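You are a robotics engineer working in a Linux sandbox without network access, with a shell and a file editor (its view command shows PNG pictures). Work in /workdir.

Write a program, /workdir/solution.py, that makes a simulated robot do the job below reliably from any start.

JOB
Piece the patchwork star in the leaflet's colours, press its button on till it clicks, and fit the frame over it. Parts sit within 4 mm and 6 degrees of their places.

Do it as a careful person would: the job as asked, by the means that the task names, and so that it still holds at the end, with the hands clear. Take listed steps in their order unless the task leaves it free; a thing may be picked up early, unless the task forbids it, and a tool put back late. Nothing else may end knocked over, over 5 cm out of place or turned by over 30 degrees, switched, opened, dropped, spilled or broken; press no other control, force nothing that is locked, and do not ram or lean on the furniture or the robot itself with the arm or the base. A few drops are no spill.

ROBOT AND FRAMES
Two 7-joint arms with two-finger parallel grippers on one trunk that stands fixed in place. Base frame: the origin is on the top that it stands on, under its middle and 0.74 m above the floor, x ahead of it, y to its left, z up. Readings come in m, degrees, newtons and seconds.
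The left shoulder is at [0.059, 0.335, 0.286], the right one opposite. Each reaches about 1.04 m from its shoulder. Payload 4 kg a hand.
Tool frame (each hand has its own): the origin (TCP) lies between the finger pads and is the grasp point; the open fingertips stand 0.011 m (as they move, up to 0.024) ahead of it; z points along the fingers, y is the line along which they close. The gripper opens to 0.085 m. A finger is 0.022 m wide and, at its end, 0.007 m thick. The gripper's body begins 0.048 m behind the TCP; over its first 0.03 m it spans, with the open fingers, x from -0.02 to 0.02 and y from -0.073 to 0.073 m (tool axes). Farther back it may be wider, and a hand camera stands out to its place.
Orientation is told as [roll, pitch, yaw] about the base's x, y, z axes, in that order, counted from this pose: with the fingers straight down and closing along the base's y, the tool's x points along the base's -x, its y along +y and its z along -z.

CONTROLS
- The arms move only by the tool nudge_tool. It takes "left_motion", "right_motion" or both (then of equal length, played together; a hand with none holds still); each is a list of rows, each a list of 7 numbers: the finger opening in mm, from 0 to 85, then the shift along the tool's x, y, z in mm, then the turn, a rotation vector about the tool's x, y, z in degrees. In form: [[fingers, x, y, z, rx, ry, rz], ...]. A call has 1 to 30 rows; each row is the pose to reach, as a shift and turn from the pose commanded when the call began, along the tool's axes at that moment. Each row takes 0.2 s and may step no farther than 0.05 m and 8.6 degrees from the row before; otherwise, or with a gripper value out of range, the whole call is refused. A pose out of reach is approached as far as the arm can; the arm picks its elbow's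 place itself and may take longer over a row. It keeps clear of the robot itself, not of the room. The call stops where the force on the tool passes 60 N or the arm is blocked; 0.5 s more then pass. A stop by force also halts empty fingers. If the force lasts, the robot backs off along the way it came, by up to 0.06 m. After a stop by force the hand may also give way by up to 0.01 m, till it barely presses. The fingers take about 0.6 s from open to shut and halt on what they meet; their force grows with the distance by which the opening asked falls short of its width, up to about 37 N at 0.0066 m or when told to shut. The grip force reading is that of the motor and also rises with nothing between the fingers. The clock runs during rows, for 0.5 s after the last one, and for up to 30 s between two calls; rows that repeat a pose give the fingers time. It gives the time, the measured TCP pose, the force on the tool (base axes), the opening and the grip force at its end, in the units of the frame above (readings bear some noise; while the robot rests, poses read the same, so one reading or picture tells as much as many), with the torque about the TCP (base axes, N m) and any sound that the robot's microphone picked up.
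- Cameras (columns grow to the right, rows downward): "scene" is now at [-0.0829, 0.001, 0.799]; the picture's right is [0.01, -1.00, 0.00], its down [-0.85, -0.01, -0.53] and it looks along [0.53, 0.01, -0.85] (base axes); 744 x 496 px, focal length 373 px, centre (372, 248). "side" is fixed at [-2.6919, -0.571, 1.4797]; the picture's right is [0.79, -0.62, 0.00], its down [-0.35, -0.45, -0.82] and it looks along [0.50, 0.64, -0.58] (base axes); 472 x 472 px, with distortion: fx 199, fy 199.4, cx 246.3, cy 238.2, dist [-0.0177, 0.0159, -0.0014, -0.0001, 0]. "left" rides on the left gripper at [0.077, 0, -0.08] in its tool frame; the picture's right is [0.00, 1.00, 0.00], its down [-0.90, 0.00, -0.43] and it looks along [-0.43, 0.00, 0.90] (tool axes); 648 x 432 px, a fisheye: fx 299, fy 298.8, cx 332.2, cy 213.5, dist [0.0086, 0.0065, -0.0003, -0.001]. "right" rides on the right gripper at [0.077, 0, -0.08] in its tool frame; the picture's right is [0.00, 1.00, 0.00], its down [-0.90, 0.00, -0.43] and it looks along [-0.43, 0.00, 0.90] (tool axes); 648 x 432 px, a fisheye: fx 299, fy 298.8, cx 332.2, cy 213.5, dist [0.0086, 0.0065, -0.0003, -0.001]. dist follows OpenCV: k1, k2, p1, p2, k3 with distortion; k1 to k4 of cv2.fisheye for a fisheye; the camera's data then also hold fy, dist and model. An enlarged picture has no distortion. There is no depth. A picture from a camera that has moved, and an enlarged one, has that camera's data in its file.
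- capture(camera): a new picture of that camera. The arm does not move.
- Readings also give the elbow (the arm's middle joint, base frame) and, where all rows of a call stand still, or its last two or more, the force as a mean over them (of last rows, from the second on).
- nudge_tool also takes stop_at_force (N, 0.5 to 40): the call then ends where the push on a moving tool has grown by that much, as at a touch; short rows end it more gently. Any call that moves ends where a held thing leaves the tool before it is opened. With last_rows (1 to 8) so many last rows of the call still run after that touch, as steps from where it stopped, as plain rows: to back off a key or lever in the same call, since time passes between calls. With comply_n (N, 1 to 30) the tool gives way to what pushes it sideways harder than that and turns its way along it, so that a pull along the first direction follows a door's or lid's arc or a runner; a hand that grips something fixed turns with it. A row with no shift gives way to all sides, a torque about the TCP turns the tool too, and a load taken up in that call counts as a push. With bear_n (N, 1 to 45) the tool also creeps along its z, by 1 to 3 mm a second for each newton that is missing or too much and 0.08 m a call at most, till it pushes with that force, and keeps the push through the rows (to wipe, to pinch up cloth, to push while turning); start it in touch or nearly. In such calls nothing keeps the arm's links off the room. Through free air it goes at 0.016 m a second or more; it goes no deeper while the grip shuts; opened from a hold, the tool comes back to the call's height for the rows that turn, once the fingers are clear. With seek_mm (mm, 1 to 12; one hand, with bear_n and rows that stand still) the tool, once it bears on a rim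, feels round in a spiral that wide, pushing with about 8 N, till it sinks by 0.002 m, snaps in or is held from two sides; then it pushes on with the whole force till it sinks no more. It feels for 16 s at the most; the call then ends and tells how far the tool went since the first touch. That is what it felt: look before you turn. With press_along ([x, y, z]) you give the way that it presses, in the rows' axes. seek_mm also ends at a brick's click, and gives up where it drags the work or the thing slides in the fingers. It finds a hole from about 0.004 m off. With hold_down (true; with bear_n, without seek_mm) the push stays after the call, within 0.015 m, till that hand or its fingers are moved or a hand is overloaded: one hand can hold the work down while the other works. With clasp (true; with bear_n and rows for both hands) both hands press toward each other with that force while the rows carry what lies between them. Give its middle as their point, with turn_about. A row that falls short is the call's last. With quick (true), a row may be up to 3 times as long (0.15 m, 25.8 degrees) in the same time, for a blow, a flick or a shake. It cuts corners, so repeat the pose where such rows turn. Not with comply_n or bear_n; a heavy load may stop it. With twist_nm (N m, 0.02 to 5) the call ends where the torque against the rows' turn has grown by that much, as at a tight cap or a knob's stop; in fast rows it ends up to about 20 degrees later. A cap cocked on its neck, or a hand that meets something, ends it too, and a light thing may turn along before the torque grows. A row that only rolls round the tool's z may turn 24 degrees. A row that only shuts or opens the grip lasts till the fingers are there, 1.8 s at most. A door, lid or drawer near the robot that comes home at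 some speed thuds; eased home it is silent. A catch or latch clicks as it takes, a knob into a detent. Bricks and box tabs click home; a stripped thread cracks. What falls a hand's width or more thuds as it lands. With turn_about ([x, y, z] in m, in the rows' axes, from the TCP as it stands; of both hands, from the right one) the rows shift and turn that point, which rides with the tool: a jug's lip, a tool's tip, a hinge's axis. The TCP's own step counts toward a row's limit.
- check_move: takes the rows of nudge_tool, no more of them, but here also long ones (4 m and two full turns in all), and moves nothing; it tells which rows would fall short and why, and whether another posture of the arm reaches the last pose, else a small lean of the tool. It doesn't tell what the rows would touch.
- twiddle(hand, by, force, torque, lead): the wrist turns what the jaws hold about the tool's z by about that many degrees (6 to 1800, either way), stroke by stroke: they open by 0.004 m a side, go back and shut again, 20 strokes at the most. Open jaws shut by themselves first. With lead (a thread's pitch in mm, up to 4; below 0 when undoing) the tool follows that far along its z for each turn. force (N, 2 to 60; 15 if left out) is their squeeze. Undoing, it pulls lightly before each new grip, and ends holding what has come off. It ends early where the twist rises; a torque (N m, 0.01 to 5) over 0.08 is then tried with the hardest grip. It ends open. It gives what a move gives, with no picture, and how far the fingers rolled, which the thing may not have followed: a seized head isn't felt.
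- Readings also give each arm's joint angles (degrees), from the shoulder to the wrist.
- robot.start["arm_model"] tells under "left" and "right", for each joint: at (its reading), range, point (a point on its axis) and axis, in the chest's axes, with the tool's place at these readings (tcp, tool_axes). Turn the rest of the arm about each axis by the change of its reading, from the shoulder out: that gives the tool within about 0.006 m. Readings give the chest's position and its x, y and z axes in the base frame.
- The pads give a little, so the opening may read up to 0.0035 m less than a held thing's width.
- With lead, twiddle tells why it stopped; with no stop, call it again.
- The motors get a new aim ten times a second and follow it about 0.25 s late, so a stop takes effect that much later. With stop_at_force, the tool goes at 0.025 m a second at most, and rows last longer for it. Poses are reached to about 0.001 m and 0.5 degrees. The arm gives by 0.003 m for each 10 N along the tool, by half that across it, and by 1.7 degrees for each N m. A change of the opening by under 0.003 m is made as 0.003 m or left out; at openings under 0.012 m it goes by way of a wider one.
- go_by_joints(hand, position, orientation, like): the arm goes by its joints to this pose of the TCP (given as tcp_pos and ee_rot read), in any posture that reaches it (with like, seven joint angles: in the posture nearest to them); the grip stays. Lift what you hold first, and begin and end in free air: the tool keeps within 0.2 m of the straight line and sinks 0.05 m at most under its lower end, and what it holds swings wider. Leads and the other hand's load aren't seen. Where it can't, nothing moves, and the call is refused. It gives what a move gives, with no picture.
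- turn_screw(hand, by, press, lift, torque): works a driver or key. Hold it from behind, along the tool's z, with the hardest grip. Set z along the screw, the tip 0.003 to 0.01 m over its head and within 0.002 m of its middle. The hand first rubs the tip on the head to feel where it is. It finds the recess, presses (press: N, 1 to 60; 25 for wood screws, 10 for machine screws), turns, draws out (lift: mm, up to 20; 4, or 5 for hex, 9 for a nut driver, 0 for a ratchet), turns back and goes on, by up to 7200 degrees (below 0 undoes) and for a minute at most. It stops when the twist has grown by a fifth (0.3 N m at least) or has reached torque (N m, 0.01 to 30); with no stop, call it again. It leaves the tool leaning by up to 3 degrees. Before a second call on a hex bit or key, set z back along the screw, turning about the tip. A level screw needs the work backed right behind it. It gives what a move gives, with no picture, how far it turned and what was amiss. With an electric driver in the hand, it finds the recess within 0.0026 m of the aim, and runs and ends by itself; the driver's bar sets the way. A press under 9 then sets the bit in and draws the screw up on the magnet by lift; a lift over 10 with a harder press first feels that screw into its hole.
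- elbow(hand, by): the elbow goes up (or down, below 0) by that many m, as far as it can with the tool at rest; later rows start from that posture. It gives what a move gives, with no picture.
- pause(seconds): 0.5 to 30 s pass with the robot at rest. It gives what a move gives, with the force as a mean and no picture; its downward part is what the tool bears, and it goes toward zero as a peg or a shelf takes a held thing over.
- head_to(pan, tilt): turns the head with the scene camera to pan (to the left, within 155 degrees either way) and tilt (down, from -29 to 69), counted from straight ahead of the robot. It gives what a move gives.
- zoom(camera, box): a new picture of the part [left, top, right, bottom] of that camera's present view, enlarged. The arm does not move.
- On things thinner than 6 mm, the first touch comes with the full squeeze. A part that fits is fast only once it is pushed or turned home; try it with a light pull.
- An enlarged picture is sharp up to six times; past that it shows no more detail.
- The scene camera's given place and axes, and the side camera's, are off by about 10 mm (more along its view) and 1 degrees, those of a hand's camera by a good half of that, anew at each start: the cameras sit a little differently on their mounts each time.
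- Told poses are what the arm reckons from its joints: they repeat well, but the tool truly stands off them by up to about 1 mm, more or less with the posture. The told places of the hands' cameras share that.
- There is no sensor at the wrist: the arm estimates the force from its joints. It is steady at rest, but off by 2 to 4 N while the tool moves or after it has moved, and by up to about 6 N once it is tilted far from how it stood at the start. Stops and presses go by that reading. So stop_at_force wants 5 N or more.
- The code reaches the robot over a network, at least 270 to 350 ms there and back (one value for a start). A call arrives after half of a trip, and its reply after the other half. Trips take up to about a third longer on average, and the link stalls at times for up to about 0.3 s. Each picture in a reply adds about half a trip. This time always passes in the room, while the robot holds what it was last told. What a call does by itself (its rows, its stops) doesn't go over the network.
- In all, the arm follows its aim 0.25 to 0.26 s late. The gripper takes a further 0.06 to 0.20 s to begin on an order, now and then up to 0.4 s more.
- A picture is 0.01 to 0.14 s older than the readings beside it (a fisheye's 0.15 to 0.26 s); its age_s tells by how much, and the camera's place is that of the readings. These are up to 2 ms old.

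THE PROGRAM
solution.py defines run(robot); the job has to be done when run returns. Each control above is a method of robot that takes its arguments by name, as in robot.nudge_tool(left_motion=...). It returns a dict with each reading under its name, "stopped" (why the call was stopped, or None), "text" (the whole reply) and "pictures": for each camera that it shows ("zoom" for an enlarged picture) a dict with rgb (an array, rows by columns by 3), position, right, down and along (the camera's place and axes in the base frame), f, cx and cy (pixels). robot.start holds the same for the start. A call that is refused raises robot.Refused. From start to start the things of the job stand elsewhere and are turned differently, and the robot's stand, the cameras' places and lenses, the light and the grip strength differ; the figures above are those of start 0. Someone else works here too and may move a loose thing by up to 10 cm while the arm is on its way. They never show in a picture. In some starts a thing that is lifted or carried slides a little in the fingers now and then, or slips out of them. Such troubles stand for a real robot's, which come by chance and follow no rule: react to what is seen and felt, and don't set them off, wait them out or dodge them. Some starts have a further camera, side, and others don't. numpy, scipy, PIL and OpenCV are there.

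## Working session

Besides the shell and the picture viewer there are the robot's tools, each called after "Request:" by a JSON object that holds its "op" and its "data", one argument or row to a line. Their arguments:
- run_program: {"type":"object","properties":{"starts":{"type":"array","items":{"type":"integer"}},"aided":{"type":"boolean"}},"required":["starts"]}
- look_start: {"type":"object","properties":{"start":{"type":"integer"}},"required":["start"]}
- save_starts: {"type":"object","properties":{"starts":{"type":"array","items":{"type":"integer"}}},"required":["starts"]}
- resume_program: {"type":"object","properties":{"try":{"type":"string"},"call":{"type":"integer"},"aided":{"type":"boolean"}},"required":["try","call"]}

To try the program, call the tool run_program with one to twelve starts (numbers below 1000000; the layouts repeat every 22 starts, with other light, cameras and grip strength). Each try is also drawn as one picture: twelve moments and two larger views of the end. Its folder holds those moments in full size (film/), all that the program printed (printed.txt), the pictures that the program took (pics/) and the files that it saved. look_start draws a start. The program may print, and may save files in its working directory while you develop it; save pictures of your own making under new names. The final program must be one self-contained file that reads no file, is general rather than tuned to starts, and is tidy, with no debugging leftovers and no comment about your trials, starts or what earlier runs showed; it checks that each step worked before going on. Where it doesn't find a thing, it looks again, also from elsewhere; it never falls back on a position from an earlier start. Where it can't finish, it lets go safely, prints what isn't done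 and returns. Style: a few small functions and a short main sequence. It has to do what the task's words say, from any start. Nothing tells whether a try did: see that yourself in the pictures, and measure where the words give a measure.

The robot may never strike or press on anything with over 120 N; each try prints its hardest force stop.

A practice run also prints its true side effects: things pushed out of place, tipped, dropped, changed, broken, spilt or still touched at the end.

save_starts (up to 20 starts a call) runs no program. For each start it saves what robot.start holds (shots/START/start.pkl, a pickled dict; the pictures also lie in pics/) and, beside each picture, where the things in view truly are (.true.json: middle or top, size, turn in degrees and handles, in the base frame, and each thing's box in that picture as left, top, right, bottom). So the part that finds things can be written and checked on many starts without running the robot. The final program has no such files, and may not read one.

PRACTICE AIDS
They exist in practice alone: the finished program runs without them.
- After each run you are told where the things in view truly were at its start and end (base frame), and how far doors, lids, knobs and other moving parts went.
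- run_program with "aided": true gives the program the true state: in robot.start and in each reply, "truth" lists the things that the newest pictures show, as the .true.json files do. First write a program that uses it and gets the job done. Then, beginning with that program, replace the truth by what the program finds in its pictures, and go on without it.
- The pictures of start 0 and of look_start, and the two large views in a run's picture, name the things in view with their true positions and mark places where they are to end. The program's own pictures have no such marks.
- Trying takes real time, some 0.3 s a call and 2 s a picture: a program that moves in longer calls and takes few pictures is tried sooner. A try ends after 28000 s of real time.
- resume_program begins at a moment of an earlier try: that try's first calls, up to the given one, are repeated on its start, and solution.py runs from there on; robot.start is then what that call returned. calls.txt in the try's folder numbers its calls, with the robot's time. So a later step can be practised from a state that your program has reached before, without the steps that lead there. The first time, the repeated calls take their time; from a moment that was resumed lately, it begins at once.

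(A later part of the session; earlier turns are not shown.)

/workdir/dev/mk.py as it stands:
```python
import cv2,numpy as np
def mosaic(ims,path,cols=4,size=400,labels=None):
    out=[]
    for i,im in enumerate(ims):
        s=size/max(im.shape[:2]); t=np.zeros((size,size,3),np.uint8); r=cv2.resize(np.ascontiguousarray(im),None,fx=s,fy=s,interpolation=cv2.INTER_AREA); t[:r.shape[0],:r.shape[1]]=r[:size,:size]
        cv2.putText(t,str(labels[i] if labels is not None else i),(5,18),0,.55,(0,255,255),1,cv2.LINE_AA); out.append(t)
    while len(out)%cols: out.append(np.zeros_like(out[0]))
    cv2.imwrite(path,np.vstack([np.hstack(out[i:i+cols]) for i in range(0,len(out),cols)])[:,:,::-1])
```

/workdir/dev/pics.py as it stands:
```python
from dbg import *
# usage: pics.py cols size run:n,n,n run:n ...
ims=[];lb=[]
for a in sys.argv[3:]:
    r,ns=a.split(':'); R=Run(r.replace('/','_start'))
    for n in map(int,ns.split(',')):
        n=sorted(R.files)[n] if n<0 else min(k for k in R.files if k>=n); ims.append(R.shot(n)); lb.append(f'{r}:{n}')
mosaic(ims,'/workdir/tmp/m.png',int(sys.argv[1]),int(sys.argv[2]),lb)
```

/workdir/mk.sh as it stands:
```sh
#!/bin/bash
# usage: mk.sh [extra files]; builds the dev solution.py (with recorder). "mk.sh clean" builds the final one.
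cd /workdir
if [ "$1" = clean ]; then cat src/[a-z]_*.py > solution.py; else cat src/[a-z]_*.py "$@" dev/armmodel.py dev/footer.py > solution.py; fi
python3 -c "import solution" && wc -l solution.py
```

```bash
cd /workdir && cat src/e_plan.py src/f_job.py
```

```text
# ---------------------------------------------------------------- planning

# shape: its width between the pads, and poses at its middle whose y axis is a closing line
SIDES = {SQUARE: (49.2, [pose(z=10, rz=turn) for turn in range(0, 360, 90)]),
         TRIANGLE: (34.3, [pose(z=10, rz=turn) for turn in (90, 270)]),
         DIAMOND: (34.5, [pose(z=10, rz=turn) for turn in (22.5, 157.5, 202.5, 337.5)]),
         BUTTON: (23.9, [pose(z=5.5, rz=turn) for turn in range(0, 360, 30)]),
         FRAME: (27.6, [pose(rz=turn) @ pose(0, 96.2, 25, rz=flip) for turn in range(0, 360, 90) for flip in (0, 180)])}
DEPTHS = {BUTTON: (3, 0.5), FRAME: (3.5,)}  # how far the fingertips may pass that middle, where not as on a patch


@dataclass
class Grip:
    arm: Arm
    tool: np.ndarray  # in the part's frame
    width: float
    opening: float
    cost: float


def over(bench, tool):
    """The tool pose raised so far that the hand and its load pass over everything on the mat."""
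    lowest = apply(tool, hand_points(40))[:, 2].min() - 12
    if bench.load:
        lowest = bench.load.at(tool @ bench.load.pose).surface()[:, 2].min()
    tops = [thing.surface()[:, 2].max() for thing in bench.things(bench.tray)]
    return raised(tool, max([*tops, bench.tray.middle[2] + PIN_TOP]) + 11 - lowest)


def backed(tool, distance):
    """The tool pose drawn back as steeply upward as the pads allow."""
    way = np.array([0, 0, 1]) - tool[2, 1] * tool[:3, 1]
    return pose(*distance * way / norm(way)) @ tool


def drawn_off(tool):
    """A tool pose that leans far, drawn back on the level: thus the upper finger lays a tipped part down."""
    return pose(*-40 * tool[:2, 2]) @ tool if tilt_of(tool) < 140 else tool


def has_room(bench, tool, gaps, but=None):
    """Whether the hand keeps off the mat, the things on it and what stands behind it."""
    hand = apply(tool, np.vstack([hand_points(gap) for gap in gaps]))
    _, behind, above = apply(inv(bench.tray.pose), hand).T
    return above.min() > 1 - TRAY_FLOOR and (behind - above).max() < 185 and bench.clearance(hand, but) > 0.7


def headroom(bench, tool, width, but=None):
    """How far above the tool pose the fingers first have room to open."""
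    lifts = np.arange(0.5, 14, 0.5)
    return next((lift for lift in lifts if has_room(bench, raised(tool, lift), (width, width + 8), but)), np.inf)


def holds_on(part):
    """Tool poses, in the part's frame, that hold it by its sides or faces from above: (pose, width, cost)."""
    shape, upright = part.shape, tilt_of(part.pose) < 20
    lines = [(line, SIDES[shape][0], DEPTHS.get(shape, (-2, -5))) for line in SIDES[shape][1]]
    lines += [(pose(z=shape.height / 2, rx=turn), shape.height, (4, -3, -10)) for turn in (90, -90)]
    for (line, width, depths), lean in product(lines, range(-176, 180, 8)):
        ahead, aside, down = (part.pose @ line @ tool_pose([0, 0, 0], 0, lean))[2, :3]
        if down < (-0.84 if upright else -0.45) and abs(aside) < 0.72:
            for rank, depth in enumerate(depths):
                tool = line @ tool_pose([0, 0, 0], 0, lean) @ pose(z=depth - fingertip(width))
                if not 50 < tilt_of(tool) < 80:
                    yield tool, width, 0.3 * (rank + abs(ahead)) + max(0, -0.5 * ahead) + 0.7 * norm(tool[:2, 2])


def grips_on(bench, part, but):
    """The holds on a part for which the hand has room and which an arm reaches."""
    for hold, width, cost in holds_on(part):
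        tool = part.pose @ hold
        margin = next((margin for margin in (16, 6) if has_room(bench, tool, (width, width + margin), but)), None)
        for arm in bench.arms if margin else []:
            strain = max(arm.strain(tool), arm.strain(raised(tool, 50)), 0.8)
            extra = abs(arm.winding(tool) - arm.wound()) / 3000 + 0.3 * (arm is not bench.arm) + 0.15 * (margin < 16)
            variety = 0.4 * bench.doubt(part.middle) * bench.random.random()  # so as not to repeat what has failed
            if strain < 1:
                yield Grip(arm, hold, width, width + margin, cost + strain + extra + variety)


def free_spots(bench, part):
    """Points on the mat with room for this part: the roomiest, and of those the nearest to the tray."""
    def crowding(point):
        room = min(bench.clearance([point], part), 25 + np.min([436, 176] - abs(apply(inv(bench.mat.pose), point)[:2])))
        return norm(point - bench.tray.middle) / 30 - min(room, 150 if part.shape is FRAME else 70)

    spots = []
    for point in sorted(apply(bench.mat.pose, np.mgrid[-390:391:15, -135:136:15, 6:7].reshape(3, -1).T), key=crowding):
        if all(norm(point - other) > 40 for other in spots):
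            spots.append(point)
    return spots[:12]


def resting_poses(bench, part, hold, spots):
    """Poses at the spots in which a part that is held thus can be let go: upright, or tipped so as to fall upright."""
    axis = np.cross(hold[:3, 2], [0, 1e-6, -1])
    tipped = pose(0, 0, 0, *axis / norm(axis) * max(132 - tilt_of(hold), 0))
    height = bench.level - part.at(tipped).surface()[:, 2].min()
    return [pose(*point[:2], height, rz=turn) @ tipped for point in spots for turn in range(0, 360, 45)]


def best_move(bench, part, options):
    """The easiest of these pairs of a grip and a goal that can be carried out, or None."""
    def cost(option):
        grip, goal = option
        arm, tool = grip.arm, goal @ grip.tool
        strain = max(arm.strain(tool), arm.strain(raised(tool, 45 + min(tilt_of(goal), 45))), 0.8)
        roll = abs(arm.winding(tool) - arm.winding(part.pose @ grip.tool))
        return grip.cost + strain + roll / 1500 + apart(goal, bench.tray.pose) / 600 if strain < 1 else np.inf

    costs = np.array([cost(option) for option in options])
    for grip, goal in (options[i] for i in np.argsort(costs) if costs[i] < np.inf):
        in_tray, tools = apart(goal, bench.tray.pose) < 100, (goal @ grip.tool, drawn_off(goal @ grip.tool))
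        if in_tray or bench.clearance(part.at(goal).surface(), part) > 5:
            if all(headroom(bench, tool, grip.width, part) < (14 if in_tray else 8) for tool in tools):
                return grip, goal
    return None


def move_aside(bench, part, grips):
    """The easiest way to put the part on a free spot with one of these grips, or None."""
    spots = free_spots(bench, part)
    return best_move(bench, part, [(grip, goal) for grip in grips for goal in resting_poses(bench, part, grip.tool, spots)])


def plan(bench, part, goals):
    """The best grip on the part with one of the goals, or else with a free spot on the mat. None if it is hemmed in.

    A grip from its underside comes without a goal, as the part has to be turned over first.
    """
    grips = sorted(grips_on(bench, part, part), key=lambda grip: grip.cost)
    move = best_move(bench, part, [(grip, goal) for grip in grips if tilt_of(grip.tool) > 145 for goal in goals])
    move = move or move_aside(bench, part, [grip for grip in grips if tilt_of(grip.tool) > 80][:20])
    return move or next(((grip, None) for grip in grips if tilt_of(grip.tool) < 50), None)


# ---------------------------------------------------------------- handling

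def pick(bench, part, grip):
    arm, tool = grip.arm, part.pose @ grip.tool
    arm.go(backed(tool, 20), opening=grip.opening)
    stopped = arm.move(tool, stride=4, stop_at_force=10) or arm.move(opening=grip.width - 8)
    if stopped or abs(arm.gap - grip.width) > 2.5:
        bench.doubts.append(part.middle)
        raise Trouble(f"the fingers have missed the {part}")
    bench.loose.remove(part)
    bench.load = part.at(inv(grip.tool))


def haul(bench, *goals, **options):
    """Moves the loaded hand, and checks that the load is still in it."""
    width = bench.arm.gap
    stopped = bench.arm.move(*goals, **options)
    if bench.arm.gap < width - 4:
        part, bench.load = bench.load, None
        raise Trouble(f"the {part} has slipped out")
    return stopped


def carry(bench, goal):
    """Brings the load over the goal; higher up if it has to be righted on the way."""
    extra, ends = min(tilt_of(bench.in_hand().pose), 45), (backed(bench.arm.aim, 10), goal @ inv(bench.load.pose))
    start, end = (raised(over(bench, tool), extra) for tool in ends)
    if haul(bench, higher(start, bench.arm.aim), end, stride=30):
        raise Trouble(f"the {bench.load} has not arrived")


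def lower(bench, goal):
    """Lowers the load toward the goal for as far as the fingers have room; tells how far it stopped short."""
    arm, tool = bench.arm, goal @ inv(bench.load.pose)
    lift = min(headroom(bench, tool, arm.gap), 15)
    haul(bench, raised(over(bench, tool), -8))
    stopped = haul(bench, raised(tool, lift), stride=3, stop_at_force=18)
    return arm.pose[2, 3] - tool[2, 3] - lift if stopped else 0.0


def release(bench):
    """Opens the fingers a little and lifts them clear; what they held is loose again."""
    if bench.load:
        bench.loose.append(bench.in_hand())
    arm, bench.load = bench.arm, None
    arm.move(opening=arm.gap + 8)
    clear = backed(drawn_off(arm.aim), 30)
    arm.move(drawn_off(arm.aim), clear, higher(clear, over(bench, clear)), stride=16)


def spare_place(bench):
    """A free pose on the mat for the load."""
    grip = Grip(bench.arm, inv(bench.load.pose), bench.arm.gap, OPEN, 0)
    move = move_aside(bench, bench.in_hand(), [grip])
    if not move:
        raise Trouble(f"there is no room for the {bench.load}")
    return move[1]


def turn_over(bench):
    """Passes an upside-down load tip to tip to the other hand, and tells where that one can put it."""
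    giver, taker, part, width = bench.arm, bench.other(bench.arm), bench.load, bench.arm.gap
    twist, spacing = (45, -5) if part.shape is BUTTON else (-45, 4)  # on the thin button the fingers mesh crosswise
    giver.face(45, fingertip(width))
    taker.face(twist, fingertip(width) + spacing + 40)
    taker.go(opening=width + 16)
    taker.move(taker.aim @ pose(z=40), stride=4, stop_at_force=10)
    taker.move(opening=width - 8)
    if abs(taker.gap - width) < 2.5:
        bench.arm, bench.load = taker, part.at(inv(taker.pose) @ bench.in_hand().pose)
    empty = bench.other(bench.arm)
    empty.move(opening=width + 16)
    empty.move(empty.aim @ pose(z=-60))
    giver.park(180 + 45)
    taker.park(180 + twist)
    return spare_place(bench)


def put_down(bench, goal):
    """Carries the load to the goal, lets go of it there and sees how it lies."""
    carry(bench, goal)
    if apart(goal, bench.tray.pose) < 100:
        place = inv(bench.tray.pose) @ goal
        measure_load(bench)
        if bench.load.shape is not FRAME:
            measure_tray(bench)
        goal = bench.tray.pose @ place
    if lower(bench, goal) > 5:
        raise Trouble(f"the {bench.load} does not go down")
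    release(bench)
    part = bench.loose[-1]
    part.pose = goal if tilt_of(goal) < 1 else pose(*goal[:2, 3], bench.level)
    if part.shape is FRAME or tilt_of(goal) > 1:
        bench.overlook(part.middle, 220 + part.shape.radius)
    measure(bench, part)


def fingers_on(bench, part):
    """Brings an arm's shut fingers over the part, and tells the tool pose at which they touch its top."""
    def cost(option):
        arm, tool = option
        return arm is not bench.arm, tilt_of(tool) < 170, abs(arm.winding(tool) - arm.wound())

    top = part.middle + [0, 0, 100 - 100 * part.meets(part.middle + [0, 0, 100], [part.middle])[0]]
    tools = [tool_pose(top, yaw, lean) @ pose(z=-fingertip(0)) for yaw in range(0, 360, 30) for lean in (0, 24, -24)]
    options = [(arm, tool) for arm, tool in product(bench.arms, tools)
               if arm.strain(tool) < 0.97 and has_room(bench, raised(tool, 4), [0], part)]
    if not options:
        raise Trouble(f"the fingers cannot get at the {part}")
    arm, tool = min(options, key=cost)
    bench.use(arm)
    arm.go(over(bench, tool), opening=0)
    arm.go(raised(tool, 8))
    return tool


def slide(bench, part, goal):
    """Slides a part to the goal under the fingertips, and sees where it has got to."""
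    start = fingers_on(bench, part)
    end = goal @ inv(part.pose) @ start
    bench.arm.move(raised(start, -3), raised(end, -3), stride=2)
    bench.arm.go(over(bench, end))
    bench.arm.go(opening=60)
    measure(bench, part)


def unhem(bench, part):
    """Slides a part that the fingers cannot get at to where they can."""
    for distance, angle in product((10, 20, 35, 60, 90), range(0, 360, 15)):
        way = [part.at(pose(*reach * direction(angle)) @ part.pose) for reach in range(5, distance + 1, 5)]
        free = all(bench.clearance(step.surface()[::4] + [0, 0, 3], part) > -1 for step in way)
        if free and part.shape is not FRAME and any(grips_on(bench, way[-1], part)):
            return slide(bench, part, way[-1].pose)
    raise Trouble(f"the fingers cannot get at the {part}")


def bring(bench, part, goals):
    """Takes a loose part to one of the goals, or on its way there."""
    for look in range(4):
        move = plan(bench, part, goals)
        if not move:
            return unhem(bench, part)
        grip, goal = move
        hover = over(bench, backed(part.pose @ grip.tool, 20))
        if look and apart(hover, grip.arm.aim) < 10 and norm(turn_of(inv(hover) @ grip.arm.aim)) < 12:
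            pick(bench, part, grip)
            return put_down(bench, turn_over(bench) if goal is None else goal)
        bench.use(grip.arm)
        grip.arm.go(hover, opening=grip.opening)
        if tilt_of(part.pose) < 1:
            measure(bench, part)
    raise Trouble(f"the {part} does not lie still")


def press(bench, button):
    """Presses on the button, harder and harder, till it is heard to click."""
    tool = fingers_on(bench, button)
    for depth in range(6, 43, 3):
        if bench.arm.move(raised(tool, -depth), stride=2) or bench.arm.clicked or bench.arm.force[2] > 50:
            break
    bench.arm.go(over(bench, tool))
    if not any(arm.clicked for arm in bench.arms):
        raise Trouble("the button has not clicked")


# ---------------------------------------------------------------- the job

def install(bench, place):
    """Works on the nearest fitting part till it sits in the place."""
    nudges = 0
    for _ in range(8):
        there = bench.in_tray(place)
        part = min((part for part in bench.loose if part.colour == place.colour),
                   key=lambda part: (part.middle[2] < bench.level + 13, apart(part.pose, there.pose)))
        strays = [other for other in bench.loose if other is not part and other.distance(there.surface()).min() < -2]
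        misfit = part.misfit(there)
        if strays:
            bring(bench, strays[0], [])
        elif misfit > (12 if place.colour in FABRICS else 7):
            bring(bench, part, there.alike())
        elif place.colour in FABRICS and misfit > (2 if nudges < 2 else TOLERANCE):
            slide(bench, part, min(there.alike(), key=lambda goal: norm(goal - part.pose)))
            measure_tray(bench)
            nudges += 1
        else:
            if place.shape is BUTTON:
                part.pose = there.pose
                press(bench, part)
            bench.loose.remove(part)
            return bench.laid.append(place)
    raise Trouble(f"the {place} will not sit in its place")


def let_go(bench):
    """Sets down on the mat what the working hand still holds, and lifts the hand clear."""
    with suppress(Trouble):
        if bench.load:
            goal = spare_place(bench)
            bench.doubts.append(goal[:3, 3])
            carry(bench, goal)
            lower(bench, goal)
    if bench.wanted:
        release(bench)


def piece_together(bench):
    """Finds out where everything is, then does what is left of the job."""
    bench.park()
    find_tray(bench)
    bench.wanted = bench.wanted or read_leaflet(bench)
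    survey(bench)
    check_patches(bench)
    for _ in range(2 * len(bench.wanted)):
        for place in bench.missing()[:1]:
            install(bench, place)
            if place.colour in FABRICS and not any(part.colour in FABRICS for part in bench.missing()):
                check_patches(bench)


def run(robot):
    bench, setbacks = Bench(robot), []
    while setbacks.count(len(bench.laid)) < 6:
        try:
            piece_together(bench)
            break
        except (Trouble, robot.Refused) as trouble:
            print("Trouble:", trouble)
            setbacks.append(len(bench.laid))
            let_go(bench)
    bench.park()
    if bench.missing() or not bench.wanted:
        print("Not done:", ", ".join(map(str, bench.missing())) or "the whole job")
```

```bash
cd /workdir && sed -n 55,90p src/b_vision.py; cat dev/dbg.py; cat dev/footer.py; cat dev/x6.py; cat show; cat py
```

```text
def outline_score(filling, ground, shape, yaw, cell):
    """At each place, up to 1: how well the one mask fills the shape's outline and the other surrounds it."""
    half = int((shape.radius + 20) / cell)

    def filled(inset):
        outline = corners(shape.sides, inset) @ pose(rz=yaw)[:2, :2].T / cell + half
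        return cv2.fillConvexPoly(np.zeros((2 * half + 1,) * 2, np.float32), np.int32(outline * 16), 1, shift=4)

    inside, around = filled(cell / 2), filled(-8 - cell) - filled(-2)
    if shape is FRAME:
        inside, around = inside - filled(27), around + filled(40) - filled(50)
    return sum(cv2.filter2D(np.float32(mask), -1, area / area.sum(), borderType=cv2.BORDER_CONSTANT)
               for mask, area in ((filling, inside), (ground, around))) - 1


def detail(rgb, cell):
    """The fine pattern of a picture with pixels of this size."""
    light = np.log(rgb + 25)
    return cv2.GaussianBlur(light, (0, 0), 0.6 / cell) - cv2.GaussianBlur(light, (0, 0), 1.8 / cell)


def coloured(rgb, colour, cell):
    """Where a picture with pixels of this size has the colour. Orange fabric is told from wood by its stripes."""
    mask = has_colour(cv2.GaussianBlur(rgb, (0, 0), 1.2 / cell), colour)
    if colour == "orange":
        mask &= cv2.GaussianBlur(np.float32(np.abs(detail(rgb[..., 2], cell)) > 0.02), (0, 0), 2 / cell) > 0.5
    return mask


def shows_underside(views, part, others=()):
    """Whether what is taken for the part's top is its underside: a patch's has no pattern, the button's has a bore."""
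    points, normals = part.shape.skin
    top = apply(part.pose, points[(normals[:, 2] > 0.8) & (part.shape.distance(points * [1, 1, 0.5]) < -5.5)])
    values = np.zeros((0, 3))
import sys,json,glob,pickle,time,os,re
sys.path.insert(0,'/workdir/dev')
from mk import mosaic
for _f in sorted(glob.glob('/workdir/src/[a-z]_*.py')): exec(compile(open(_f).read(),_f,'exec'))
np.set_printoptions(suppress=True,precision=2,linewidth=170)
def v6(T): return np.r_[T[:3,3],turn_of(T)]
def overlay(view,things,others=(),im=None,col=(0,255,0)):
    im=np.uint8(view.rgb).copy() if im is None else im
    for t in things:
        for e in view.project(apply(t.pose,visible_edges(view,t,[o for o in others if o is not t]))):
            a,b=e[0]*.7+e[1]*.3,e[0]*.3+e[1]*.7
            cv2.line(im,tuple(np.int32(a*16).tolist()),tuple(np.int32(b*16).tolist()),col,1,cv2.LINE_AA,4)
    return im
SH={s.name:s for s in (SQUARE,TRIANGLE,DIAMOND,BUTTON,FRAME,TRAY,MAT)}; SH['whole']=TRAY
class Run:
    def __init__(s,name):
        s.d=glob.glob(f'/workdir/runs/{name}')[0]; s.name=s.d.split('/')[-1]
        s.start,L,s.fits=pickle.load(open(s.d+'/log.pkl','rb')); s.L=[None]+L
        fs=sorted((f for f in glob.glob(s.d+'/pics/*.png') if '/000_' not in f),key=lambda f:int(f.split('/')[-1].split('_')[0]))
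        ns=[n for n in range(1,len(s.L)) for _ in s.L[n][2]['pictures']]; s.files=dict(zip(ns,fs[len(fs)-len(ns):]))
    def view(s,n):
        p=dict(next(iter(s.L[n][2]['pictures'].values()))); p['rgb']=cv2.imread(s.files[n])[:,:,::-1]
        fs=[f for f in s.fits if s.L[f['n']][1].get('camera')==s.L[n][1]['camera']]
        if not fs: return View(p)
        f=min(fs,key=lambda f:abs(f['n']-n)+1000*(f['n']<n)); q=dict(next(iter(s.L[f['n']][2]['pictures'].values()))); q['rgb']=p['rgb']
        return View(p,inv(View(q).pose)@f['view'])
    def gap(s,n):
        side=s.L[n][1]['camera']
        return next((1000*s.L[k][2][side+'_finger_gap'] for k in range(n,0,-1) if side+'_finger_gap' in s.L[k][2]),85.2)
    def thing(s,t,n): return Thing(fingers(s.gap(n)) if t[0]=='fingers' else SH[t[0]],t[2],t[1])
    def case(s,f): return s.view(f['n']),s.thing(f['thing'],f['n']),[s.thing(o,f['n']) for o in f['others']]
    def shot(s,n):
        fs=[f for f in s.fits if f['n']==n]
        if not fs: return np.uint8(s.view(n).rgb)
        im=None
        for nm in {f['thing'][:2] for f in fs}:
            f=max((f for f in fs if f['thing'][:2]==nm),key=lambda f:f['s']); v,t,o=s.case(f); im=overlay(v,[t.at(f['T'])],o,im)
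        return im
    def states(s,name=None): return [x for x in pickle.load(open(s.d+'/states.pkl','rb')) if name in(None,x['name'])]
    def bench(s,st):
        b=Bench.__new__(Bench); b.palette=Palette(); b.palette.counts=pickle.load(open(s.d+'/palette.pkl','rb')); T=lambda t:Thing(SH[t[0]],t[2],t[1])
        b.tray=Thing(TRAY,st['tray'],'wooden'); b.wanted=list(map(T,st['wanted'])); b.laid=[b.wanted[i] for i in st['laid']]; b.loose=list(map(T,st['loose']))
        b.load=st['load'] and T(st['load']); b.mat=Thing(MAT,st['mat'],'mat'); b.doubts=list(st['doubts']); b.arms=[]
        for d in st['arms']:
            a=Arm.__new__(Arm); vars(a).update(d); b.arms.append(a)
        b.arm=b.arms[st['arm']=='right']; return b
    def fview(s,n,b):
        p=dict(s.L[n][2]['pictures']['zoom']); p['rgb']=cv2.imread(s.files[n])[:,:,::-1]; m=b.arms[s.L[n][1]['camera']=='right'].mount
        v=View(p,inv(TOLD_MOUNT)@m); v.fingers=[Thing(fingers(s.gap(n)),v.pose@inv(m),'hand')]; return v
def runs(pat): return [Run(d.split('/')[-1]) for d in sorted(glob.glob('/workdir/runs/'+pat)) if os.path.exists(d+'/log.pkl')]


import pickle as _pickle, traceback as _tb, time as _time, builtins as _b
_LOG=[]; _SUM=[]
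def _log(*a): _LOG.append(' '.join(map(str,a)))
def print(*a):
    _log('>>',*a); _SUM.append(f'#{len(_REC.log)} '+' '.join(map(str,a))[:110])
def _l(v): return str(np.round(v,1).tolist()).replace(',','')
class _Rec:
    def __init__(s, robot):
        s._r=robot; s.start=robot.start; s.Refused=robot.Refused; s.log=[]
    def __getattr__(s, name):
        def call(**kw):
            r=getattr(s._r,name)(**kw)
            e=dict(r); e['pictures']={k:{**p,'rgb':None} for k,p in r['pictures'].items()}
            s.log.append((name,kw,e)); n=len(s.log)
            side=kw.get('hand') or ('left' if 'left_motion' in kw else 'right')
            if side+'_tcp_pos' in r:
                extra=[l[:100] for l in r['text'].split('\n') if not l.startswith(('time','left_','right_','chest','head')) and 'joints allow' not in l]
                rows=kw.get(side+'_motion',[[0]])
                _log(f"#{n} t{r['time']} {name[:4] if name!='nudge_tool' else ''}{side[0]} n{len(rows)} g{rows[-1][0]:.0f}",_l(np.array(r[side+'_tcp_pos'])*1000),_l(r[side+'_ee_rot']),'F',_l(r[side+'_force']),'gap',round(r[side+'_finger_gap']*1000,1),'q',_l(np.int32(r[side+'_joint angles'])),*extra)
            return r
        return call
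_FITS=[]
_fit=fit
def _plain(t): return (t.shape.name,t.colour,t.pose)
def fit(views,thing,spread,others=(),*a,**k):
    R,s=_fit(views,thing,spread,others,*a,**k); T=R.pose; d=inv(thing.pose)@T; who=[f.name for f in _tb.extract_stack() if not f.name.startswith('<') and f.name not in('best_fit','level_fit')][-2]
    _FITS.append(dict(n=len(_REC.log),who=who,view=views[-1].pose,thing=_plain(thing),others=[_plain(o) for o in [*views[-1].fingers,*others]],T=T,s=s))
    line=f"#{len(_REC.log)} fit {who} {thing} s={s:.2f} {_l(T[:3,3])} yaw {heading(T[:3,0]):.1f} tilt {tilt_of(T):.1f} d {_l(np.r_[d[:3,3],turn_of(d)])}"
    if _LOG and _LOG[-1].split(' s=')[0]==line.split(' s=')[0] and who not in('check_patches','measure_load'):
        if s>float(_LOG[-1].split(' s=')[1][:4]): _LOG[-1]=line
    else: _log(line)
    return R,s
_COUNT={}; _STATES=[]
def _trace(name):
    f=globals()[name]
    def g(bench,*a):
        _COUNT[name]=_COUNT.get(name,0)+1
        if bench.tray: _STATES.append(dict(n=len(_REC.log),name=name,args=[_plain(x) if isinstance(x,Thing) else x for x in a[:1]],tray=bench.tray.pose,wanted=[_plain(t) for t in bench.wanted],laid=[bench.wanted.index(t) for t in bench.laid],loose=[_plain(t) for t in bench.loose],load=bench.load and _plain(bench.load),mat=bench.mat and bench.mat.pose,doubts=list(bench.doubts),arm=bench.arm and bench.arm.side,arms=[{k:v for k,v in vars(x).items() if k not in('robot','lens')} for x in bench.arms]))
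        _log(f'#{len(_REC.log)} == {name}',*[x for x in a if isinstance(x,(Thing,str))][:1]); r=f(bench,*a)
        if name=='examine': _log('   ->',r and (_l(r.middle),round(tilt_of(r.pose))))
        return r
    globals()[name]=g
for _n in ('examine','hunt','slide','unhem','install','let_go','bring','survey','turn_over'): _trace(_n)
_Bench=Bench
class Bench(_Bench):
    def __init__(s,robot):
        global _B
        _Bench.__init__(s,robot); _B=s
_move=Arm.move
def _mv(s,*a,**k):
    r=_move(s,*a,**k); _LOG[-1]+=' OFF '+_l(s.pose[:3,3]-s.aim[:3,3])+_l(turn_of(s.pose@inv(s.aim))); return r
Arm.move=_mv
_cal=calibrate
def calibrate(b):
    _cal(b); a=b.arm; _log('mount',a.side,_l(a.mount[:3,3]-TOLD_MOUNT[:3,3]),np.round(turn_of(inv(TOLD_MOUNT)@a.mount),2),'tray',_l(b.tray.middle))
_run=run
def run(robot):
    global _REC
    _REC=_Rec(robot); t0=_time.time()
    if 'arm_model' not in robot.start or 'left' not in robot.start['pictures'] or robot.start.get('time',1)>0:
        st=dict(_REC.pause(seconds=0.5)); st['arm_model']=robot.start.get('arm_model',_ARM_MODEL)
        st['pictures']={c:_REC.capture(camera=c)['pictures'][c] for c in ('left','right')}; _REC.start=st
    try: _run(_REC)
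    except SystemError: _SUM.append('(test stop)')
    except Exception: _log(_tb.format_exc()); _SUM.append('CRASH '+_tb.format_exc()[-400:])
    _pickle.dump((dict(_REC.start),_REC.log,_FITS),open('log.pkl','wb')); open('log.txt','w').write('\n'.join(_LOG)+'\n')
    _pickle.dump({k:np.float32(v) for k,v in _B.palette.counts.items()},open('palette.pkl','wb')); _pickle.dump(_STATES,open('states.pkl','wb'))
    _b.print('\n'.join([x.replace('Trouble: ','') for x in (lambda S:S[:6]+S[6:][-2:])([x for x in _SUM if 'DROP' not in x])]),{k:v for k,v in _COUNT.items() if k not in('install','bring','survey')},'| real',round(_time.time()-t0),'cpu',round(_time.process_time()))


_plain_carry = carry
_DROP = {}


def carry(bench, goal):
    rnd = _DROP.setdefault('rnd', np.random.default_rng(int(abs(bench.arm.mount[:3, 3].sum()) * 1e5)))
    done = _DROP.setdefault('done', set()); k = len(bench.laid)
    picks = _DROP.setdefault('picks', set(rnd.permutation(16)[:7].tolist()) | {16, int(rnd.integers(16, 18))})
    if k in picks and k not in done and tilt_of(bench.in_hand().pose) < 10:
        done.add(k); arm = bench.arm
        start, end = over(bench, backed(arm.aim, 10)), over(bench, goal @ inv(bench.load.pose))
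        way = arm.path([start, end], 10); left = np.array([apart(p, end) for p in way]); back = rnd.uniform(15, 170)
        at = way[np.abs(left - back).argmin()]
        haul(bench, start, at, stride=30)
        arm.move(at @ pose(*rnd.uniform(-12, 12, 2)), opening=arm.gap + 3, stride=4)
        part, bench.load = bench.load, None
        raise Trouble(f"DROP {part}")
    _plain_carry(bench, goal)
#!/usr/bin/env python3
import sys,re
t=open('/workdir/runs/'+sys.argv[1].replace('/','_start')+'/log.txt').read()
a=int(sys.argv[2]) if len(sys.argv)>2 else 0; b=int(sys.argv[3]) if len(sys.argv)>3 else 1e9; n=0
for l in t.split('\n'):
    m=re.match(r'#(\d+)',l)
    if m: n=int(m.group(1))
    if 'q' not in sys.argv[4:]: l=re.sub(r' q \[[^\]]*\]','',l)
    l=re.sub(r'stopped in (row \d+) \(\w+ hand\): the force on the tool changed[^O]*',r'FORCE \1 ',l)
    if a<=n<=b: print(l[:260])
#!/bin/bash
cd /workdir/dev; OMP_NUM_THREADS=1 PYTHONPATH=$PYTHONPATH:/workdir/dev python3 "$@"
```

```bash
cd /workdir && ls runs | tail -30; ls dev; cat dev/t15.py; cat dev/t18.py
```

```text
018_start19
018_start7
018_start8
019_start1
019_start2
019_start3
019_start5
020_start1
020_start2
020_start3
020_start5
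021_start5
022_start5
023_start1
024_start1
025_start1
026_start41
026_start42
026_start43
026_start45
026_start46
026_start47
027_start48
027_start49
027_start50
027_start51
027_start52
027_start63
028_start63
029_start52
armmodel.py
col.py
dbg.py
drops.py
ed.py
ends.py
film.py
fit2.py
fit3.py
fit4.py
fit5.py
fit_tray.py
fk.py
footer.py
geo.py
lib0.py
mk.py
mont.py
p2.pkl
p3.pkl
p4.pkl
p5.pkl
pics.py
q.py
refine.py
res.py
show.py
t1.py
t10.py
t11.py
t12.py
t13.py
t14.py
t15.py
t16.py
t17.py
t18.py
t2.py
t3.py
t4.py
t5.py
t6.py
t7.py
t8.py
t9.py
tr.py
tray.pkl
x1.py
x2.py
x3.py
x4.py
x5.py
x6.py
x7.py
xr.py
xstop.py
from dbg import *
def hunt_case(name,n0):
    r=Run(name); sts=r.states(); i=[k for k,s in enumerate(sts) if s['name']=='hunt' and s['n']>=n0][0]; st=sts[i]
    s0=[s for s in sts[:i] if s['name']=='survey'][-1]; b=r.bench(st)
    ns=[n for n in r.files if s0['n']<n<=sts[i+1]['n'] and 'zoom' in r.L[n][2]['pictures']]
    return r,b,st['args'][0],[r.fview(n,b) for n in ns]
def crop(v,p,rad=70):
    c=v.project(np.array(p,float)); h=int(rad/v.grain(np.array(p,float)))
    return cv2.getRectSubPix(np.uint8(v.rgb),(2*h,2*h),(float(c[0]),float(c[1])))
if __name__=='__main__':
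    ims=[]
    for name,n,p in [('027_start48',131,(498,103,31)),('027_start52',244,(500,62,31)),('027_start50',183,(493,147,46)),('027_start49',230,(460,71,33))]:
        r,b,c,vs=hunt_case(name,n); vs=sorted(vs,key=lambda v:norm(v.eye-p))
        ims+=[crop(v,p) for v in vs[:2]]
    mosaic(ims[::2]+ims[1::2],'/workdir/tmp/m.png',4,300,['48','52','50','49']*2)
# ./py t18.py 027/49:230,270 ... : replays the first examine call at or after each number
from t16 import *
import t16, dbg
_PAL={}
def ex_case(name,n0):
    r=Run(name.replace('/','_start')); st=[s for s in r.states('examine') if s['n']>=n0][0]; b=r.bench(st)
    if name not in _PAL: _PAL[name]=b.palette if 'bare' in b.palette.counts else relearn(r,b,9999)
    b.palette=_PAL[name]; t=st['args'][0]; part=next((p for p in b.loose if np.allclose(p.pose,t[2])),Thing(SH[t[0]],t[2],t[1]))
    ns=[n for n in r.files if n>st['n']]; end=[f['n'] for f in r.fits if f['n']>st['n'] and f['who'] in('examine','pose_in')][0]
    return r,b,part,[r.fview(n,b) for n in ns if n<=end][-3:],end
TR=[]; _f=dbg.fit
def _fit(*a,**k):
    x=_f(*a,**k); TR.append(x); return x
dbg.fit=_fit
if __name__=='__main__':
    ims=[];lb=[]
    for a in sys.argv[1:]:
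        name,ns=a.split(':')
        for n in map(int,ns.split(',')):
            r,b,part,vs,end=ex_case(name,n); TR.clear(); t0=time.time(); f=pose_in(b,part,vs); best=max(TR,key=lambda x:x[1])
            print(name,end,part,f and (f.middle.round(1),int(tilt_of(f.pose)),f.pose[2,:2].round(2)),'best s',round(best[1],2),best[0].middle.round(),round(time.time()-t0))
            g=f or best[0]
            for v in vs:
                v.rgb=np.float32(overlay(v,[g],b.near(g.middle,80,part),col=(0,255,0) if f else (0,0,255))); ims.append(crop(v,g.middle,g.shape.radius+15)); lb.append(f'{name}:{end}')
    mosaic(ims,'/workdir/tmp/m.png',6,210,lb)
```

```bash
cd /workdir && ./mk.sh clean && ./show 027/51 | grep -n "check_patches" | grep "s=0.00" | head -5; ./show 027/51 | grep "check_patches" | tail -17
```

```text
1408 solution.py
810:#625 fit check_patches pink triangle s=0.00 [525.3 39.9 20.6] yaw -45.0 tilt 0.0 d [0.0 -0.0 0.0 0.0 0.0 -0.0]
838:#627 fit check_patches pink triangle s=0.00 [525.3 39.8 20.6] yaw -45.0 tilt 0.0 d [0.0 0.0 0.0 0.0 0.0 0.0]
857:#629 fit check_patches pink triangle s=0.00 [525.4 39.9 20.6] yaw -45.0 tilt 0.0 d [0.0 -0.0 0.0 0.0 0.0 -0.0]
876:#631 fit check_patches pink triangle s=0.00 [525.2 40.1 20.6] yaw -45.0 tilt 0.0 d [0.0 0.0 0.0 0.0 0.0 0.0]
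895:#633 fit check_patches pink triangle s=0.00 [525.1 40.1 20.6] yaw -45.0 tilt 0.0 d [0.0 0.0 0.0 0.0 0.0 0.0]
#697 fit check_patches wooden tray s=0.76 [477.5 87.8 20.6] yaw 45.0 tilt 0.0 d [0.0 0.1 0.0 0.0 0.0 0.0]
#697 fit check_patches cream square s=0.62 [477.6 173.6 20.6] yaw 45.0 tilt 0.0 d [0.5 0.4 0.0 0.0 0.0 0.0]
#697 fit check_patches cream square s=0.79 [391.2 88.0 20.6] yaw 135.3 tilt 0.0 d [0.8 0.5 0.0 0.0 0.0 0.3]
#697 fit check_patches cream square s=0.91 [477.3 2.3 20.6] yaw -134.7 tilt 0.0 d [0.2 0.1 0.0 0.0 0.0 0.3]
#697 fit check_patches cream square s=0.90 [562.6 87.3 20.6] yaw -44.9 tilt 0.0 d [0.2 -0.4 0.0 0.0 0.0 0.2]
#697 fit check_patches pink triangle s=0.75 [525.8 137.0 20.6] yaw 45.2 tilt 0.0 d [1.3 0.7 0.0 0.0 0.0 0.2]
#697 fit check_patches pink triangle s=0.74 [428.2 40.3 20.6] yaw -134.7 tilt 0.0 d [0.7 -1.2 0.0 0.0 0.0 0.3]
#697 fit check_patches red diamond s=0.71 [495.4 130.9 20.6] yaw 67.0 tilt 0.0 d [0.5 -0.0 0.0 0.0 0.0 -0.5]
#697 fit check_patches blue diamond s=0.77 [460.1 132.1 20.6] yaw 112.2 tilt 0.0 d [1.4 -0.9 0.0 0.0 0.0 -0.2]
#697 fit check_patches orange diamond s=0.87 [432.9 105.6 20.6] yaw 157.6 tilt 0.0 d [1.8 0.6 0.0 0.0 0.0 0.1]
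#697 fit check_patches green diamond s=0.80 [432.9 70.7 20.6] yaw -156.7 tilt 0.0 d [1.6 -1.2 0.0 0.0 0.0 0.8]
#697 fit check_patches red diamond s=0.72 [458.4 43.5 20.6] yaw -112.1 tilt 0.0 d [2.0 -0.6 0.0 0.0 0.0 0.4]
#697 fit check_patches pink triangle s=0.78 [428.3 135.2 20.6] yaw 135.0 tilt 0.0 d [0.5 1.3 0.0 0.0 0.0 0.0]
#697 fit check_patches blue diamond s=0.83 [494.8 44.9 20.6] yaw -67.2 tilt 0.0 d [-0.0 -0.4 0.0 0.0 0.0 0.4]
#697 fit check_patches orange diamond s=0.84 [521.1 69.7 20.6] yaw -22.6 tilt 0.0 d [1.0 0.1 0.0 0.0 0.0 -0.0]
#697 fit check_patches green diamond s=0.71 [520.4 105.2 20.6] yaw 21.6 tilt 0.0 d [0.1 -0.3 0.0 0.0 0.0 -0.9]
#697 fit check_patches pink triangle s=0.00 [525.3 39.8 20.6] yaw -45.0 tilt 0.0 d [0.0 0.0 0.0 0.0 0.0 -0.0]
```

```bash
cd /workdir && ./py pics.py 1 900 027/51:697; ./show 027/51 590 626 | grep -v check_patches | cut -c1-200; grep -i -A30 "end" runs/027_start51/printed.txt | head -5; ls runs/027_start51
```

```text
#590 t1239.0 l n5 g35 [535.5 37.3 115.2] [-0.1 0.3 124.3] F [-1.9 0.2 0.0] gap 34.9 OFF [0.0 0.1 -0.0][-0.2 -0.3 -0.2]
#591 t1241.0 l n6 g85 [433.5 132.2 268.2] [-0.1 10.3 134.9] F [-3.1 0.0 -0.1] gap 85.1 OFF [0.1 0.5 -0.2][-0.1 -0.3 -0.2]
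#592 fit find_tray  whole s=0.63 [477.2 87.8 20.6] yaw 44.9 tilt 0.0 d [-0.1 -0.1 0.0 0.0 0.0 -0.1]
#592 == survey
#593 t1245.5 l n8 g85 [663.1 310.9 316.9] [-0.1 10.2 134.8] F [-2.2 -0.8 -1.1] gap 85.1 OFF [-0.1 -0.9 0.1][-0.1 -0.2 -0.1]
#595 t1248.5 l n8 g85 [457.3 106.9 317.0] [0.1 9.9 134.8] F [-1.6 -0.7 -0.2] gap 85.1 OFF [-0.9 0.2 0.2][0.0 0.1 -0.1]
#597 t1251.5 l n8 g85 [253.0 -98.7 316.0] [0.0 9.9 134.8] F [-1.3 -0.1 0.3] gap 85.1 OFF [-0.2 -0.4 -0.8][0.1 0.1 -0.1]
#598 fit survey mat mat s=0.81 [501.7 62.5 8.9] yaw 45.0 tilt 0.0 d [-0.4 -0.1 0.0 0.0 0.0 -0.0]
#598 == hunt brass
#599 t1256.5 l n5 g85 [355.6 3.5 316.3] [0.1 10.0 134.9] F [-2.2 -1.3 0.1] gap 85.1 OFF [0.2 -0.4 -0.5][-0.1 0.1 -0.0]
#601 t1259.4 l n8 g85 [560.7 209.9 317.5] [0.2 10.0 134.9] F [-3.0 -0.2 -0.1] gap 85.1 OFF [0.2 1.1 0.7][-0.1 0.1 -0.1]
#602 == examine brass button
#603 t1265.1 l n6 g85 [489.7 82.1 150.2] [-0.2 10.1 134.8] F [-2.0 -1.4 0.2] gap 85.1 OFF [-0.1 0.5 -0.6][0.1 -0.2 -0.1]
#604 t1266.9 l n4 g85 [447.4 -2.9 150.2] [-0.2 10.0 134.8] F [-1.8 0.0 0.4] gap 85.1 OFF [0.5 -0.2 -0.4][0.1 -0.1 -0.1]
#606 t1269.2 l n5 g85 [574.6 125.1 151.0] [-0.1 10.1 134.8] F [-2.4 -0.5 0.4] gap 85.1 OFF [0.2 0.8 0.4][-0.0 -0.1 -0.1]
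#608 t1271.3 l n4 g85 [447.7 123.7 150.8] [-0.3 10.1 134.8] F [-1.5 -0.9 0.0] gap 85.1 OFF [-0.4 0.1 0.2][0.1 -0.2 -0.0]
#609 fit examine brass button s=0.41 [537.3 42.2 51.1] yaw -147.8 tilt 139.4 d [0.6 -1.4 0.6 -16.8 -3.3 -7.8]
   -> None
#609 == examine brass button
#610 t1281.0 l n4 g85 [493.3 21.3 151.1] [-0.2 10.0 134.8] F [-1.5 -0.5 -1.2] gap 85.1 OFF [0.0 -0.2 0.3][0.1 -0.1 -0.1]
#611 t1283.3 l n4 g85 [451.2 -62.1 151.4] [-0.2 10.1 134.8] F [-3.0 0.4 -0.9] gap 85.1 OFF [0.8 0.9 0.5][0.0 -0.2 -0.1]
#613 t1286.4 l n5 g85 [578.1 64.3 151.2] [-0.2 10.1 134.8] F [-2.1 0.2 0.4] gap 85.1 OFF [0.2 0.3 0.3][0.0 -0.2 -0.1]
#615 t1288.5 l n4 g85 [451.3 63.1 151.3] [-0.2 10.1 135.0] F [-1.2 0.7 -0.6] gap 85.1 OFF [-0.3 -0.2 0.4][0.0 -0.2 0.1]
#616 fit examine brass button s=0.47 [535.9 37.7 41.6] yaw -37.8 tilt 6.2 d [-1.7 2.3 0.4 33.1 19.5 -12.4]
   -> None
#616 == examine brass button
#617 t1297.9 l n4 g85 [546.6 74.7 151.0] [0.0 10.0 135.0] F [-1.1 -2.0 0.4] gap 85.1 OFF [0.3 0.2 0.2][0.0 0.0 0.1]
#618 t1300.2 l n4 g85 [504.1 -9.1 150.5] [-0.1 10.0 135.0] F [-1.6 -0.9 -1.0] gap 85.1 OFF [0.5 0.8 -0.4][0.1 -0.1 0.1]
#620 t1302.9 l n6 g85 [631.2 118.2 150.9] [-0.1 10.0 135.0] F [-2.3 -0.9 0.5] gap 85.1 OFF [0.2 1.0 0.0][0.1 -0.1 0.1]
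#622 t1305.0 l n4 g85 [504.3 117.5 150.9] [-0.2 10.1 134.9] F [-1.4 -1.3 -1.1] gap 85.1 OFF [-0.4 1.1 0.0][0.1 -0.2 -0.0]
#623 fit examine brass button s=0.66 [536.1 38.7 41.1] yaw 56.8 tilt 0.7 d [-3.3 2.9 0.5 27.3 36.5 -3.7]
   -> ('[536.0 38.7 47.4]', 0)
#624 t1314.0 l n3 g85 [433.2 132.1 188.2] [-0.1 10.1 135.0] F [-1.8 -1.2 0.1] gap 85.1 OFF [-0.3 0.5 -0.2][-0.0 -0.1 0.1]
#625 == install pink triangle
#626 t1317.2 l n2 g85 [433.4 131.9 188.0] [-0.1 10.0 135.0] F [-2.0 -1.1 0.0] gap 85.1 OFF [-0.3 0.2 -0.4][0.1 -0.1 0.1]
calls.txt
film
film.png
log.pkl
log.txt
palette.pkl
pics
printed.txt
solution.py
states.pkl
```

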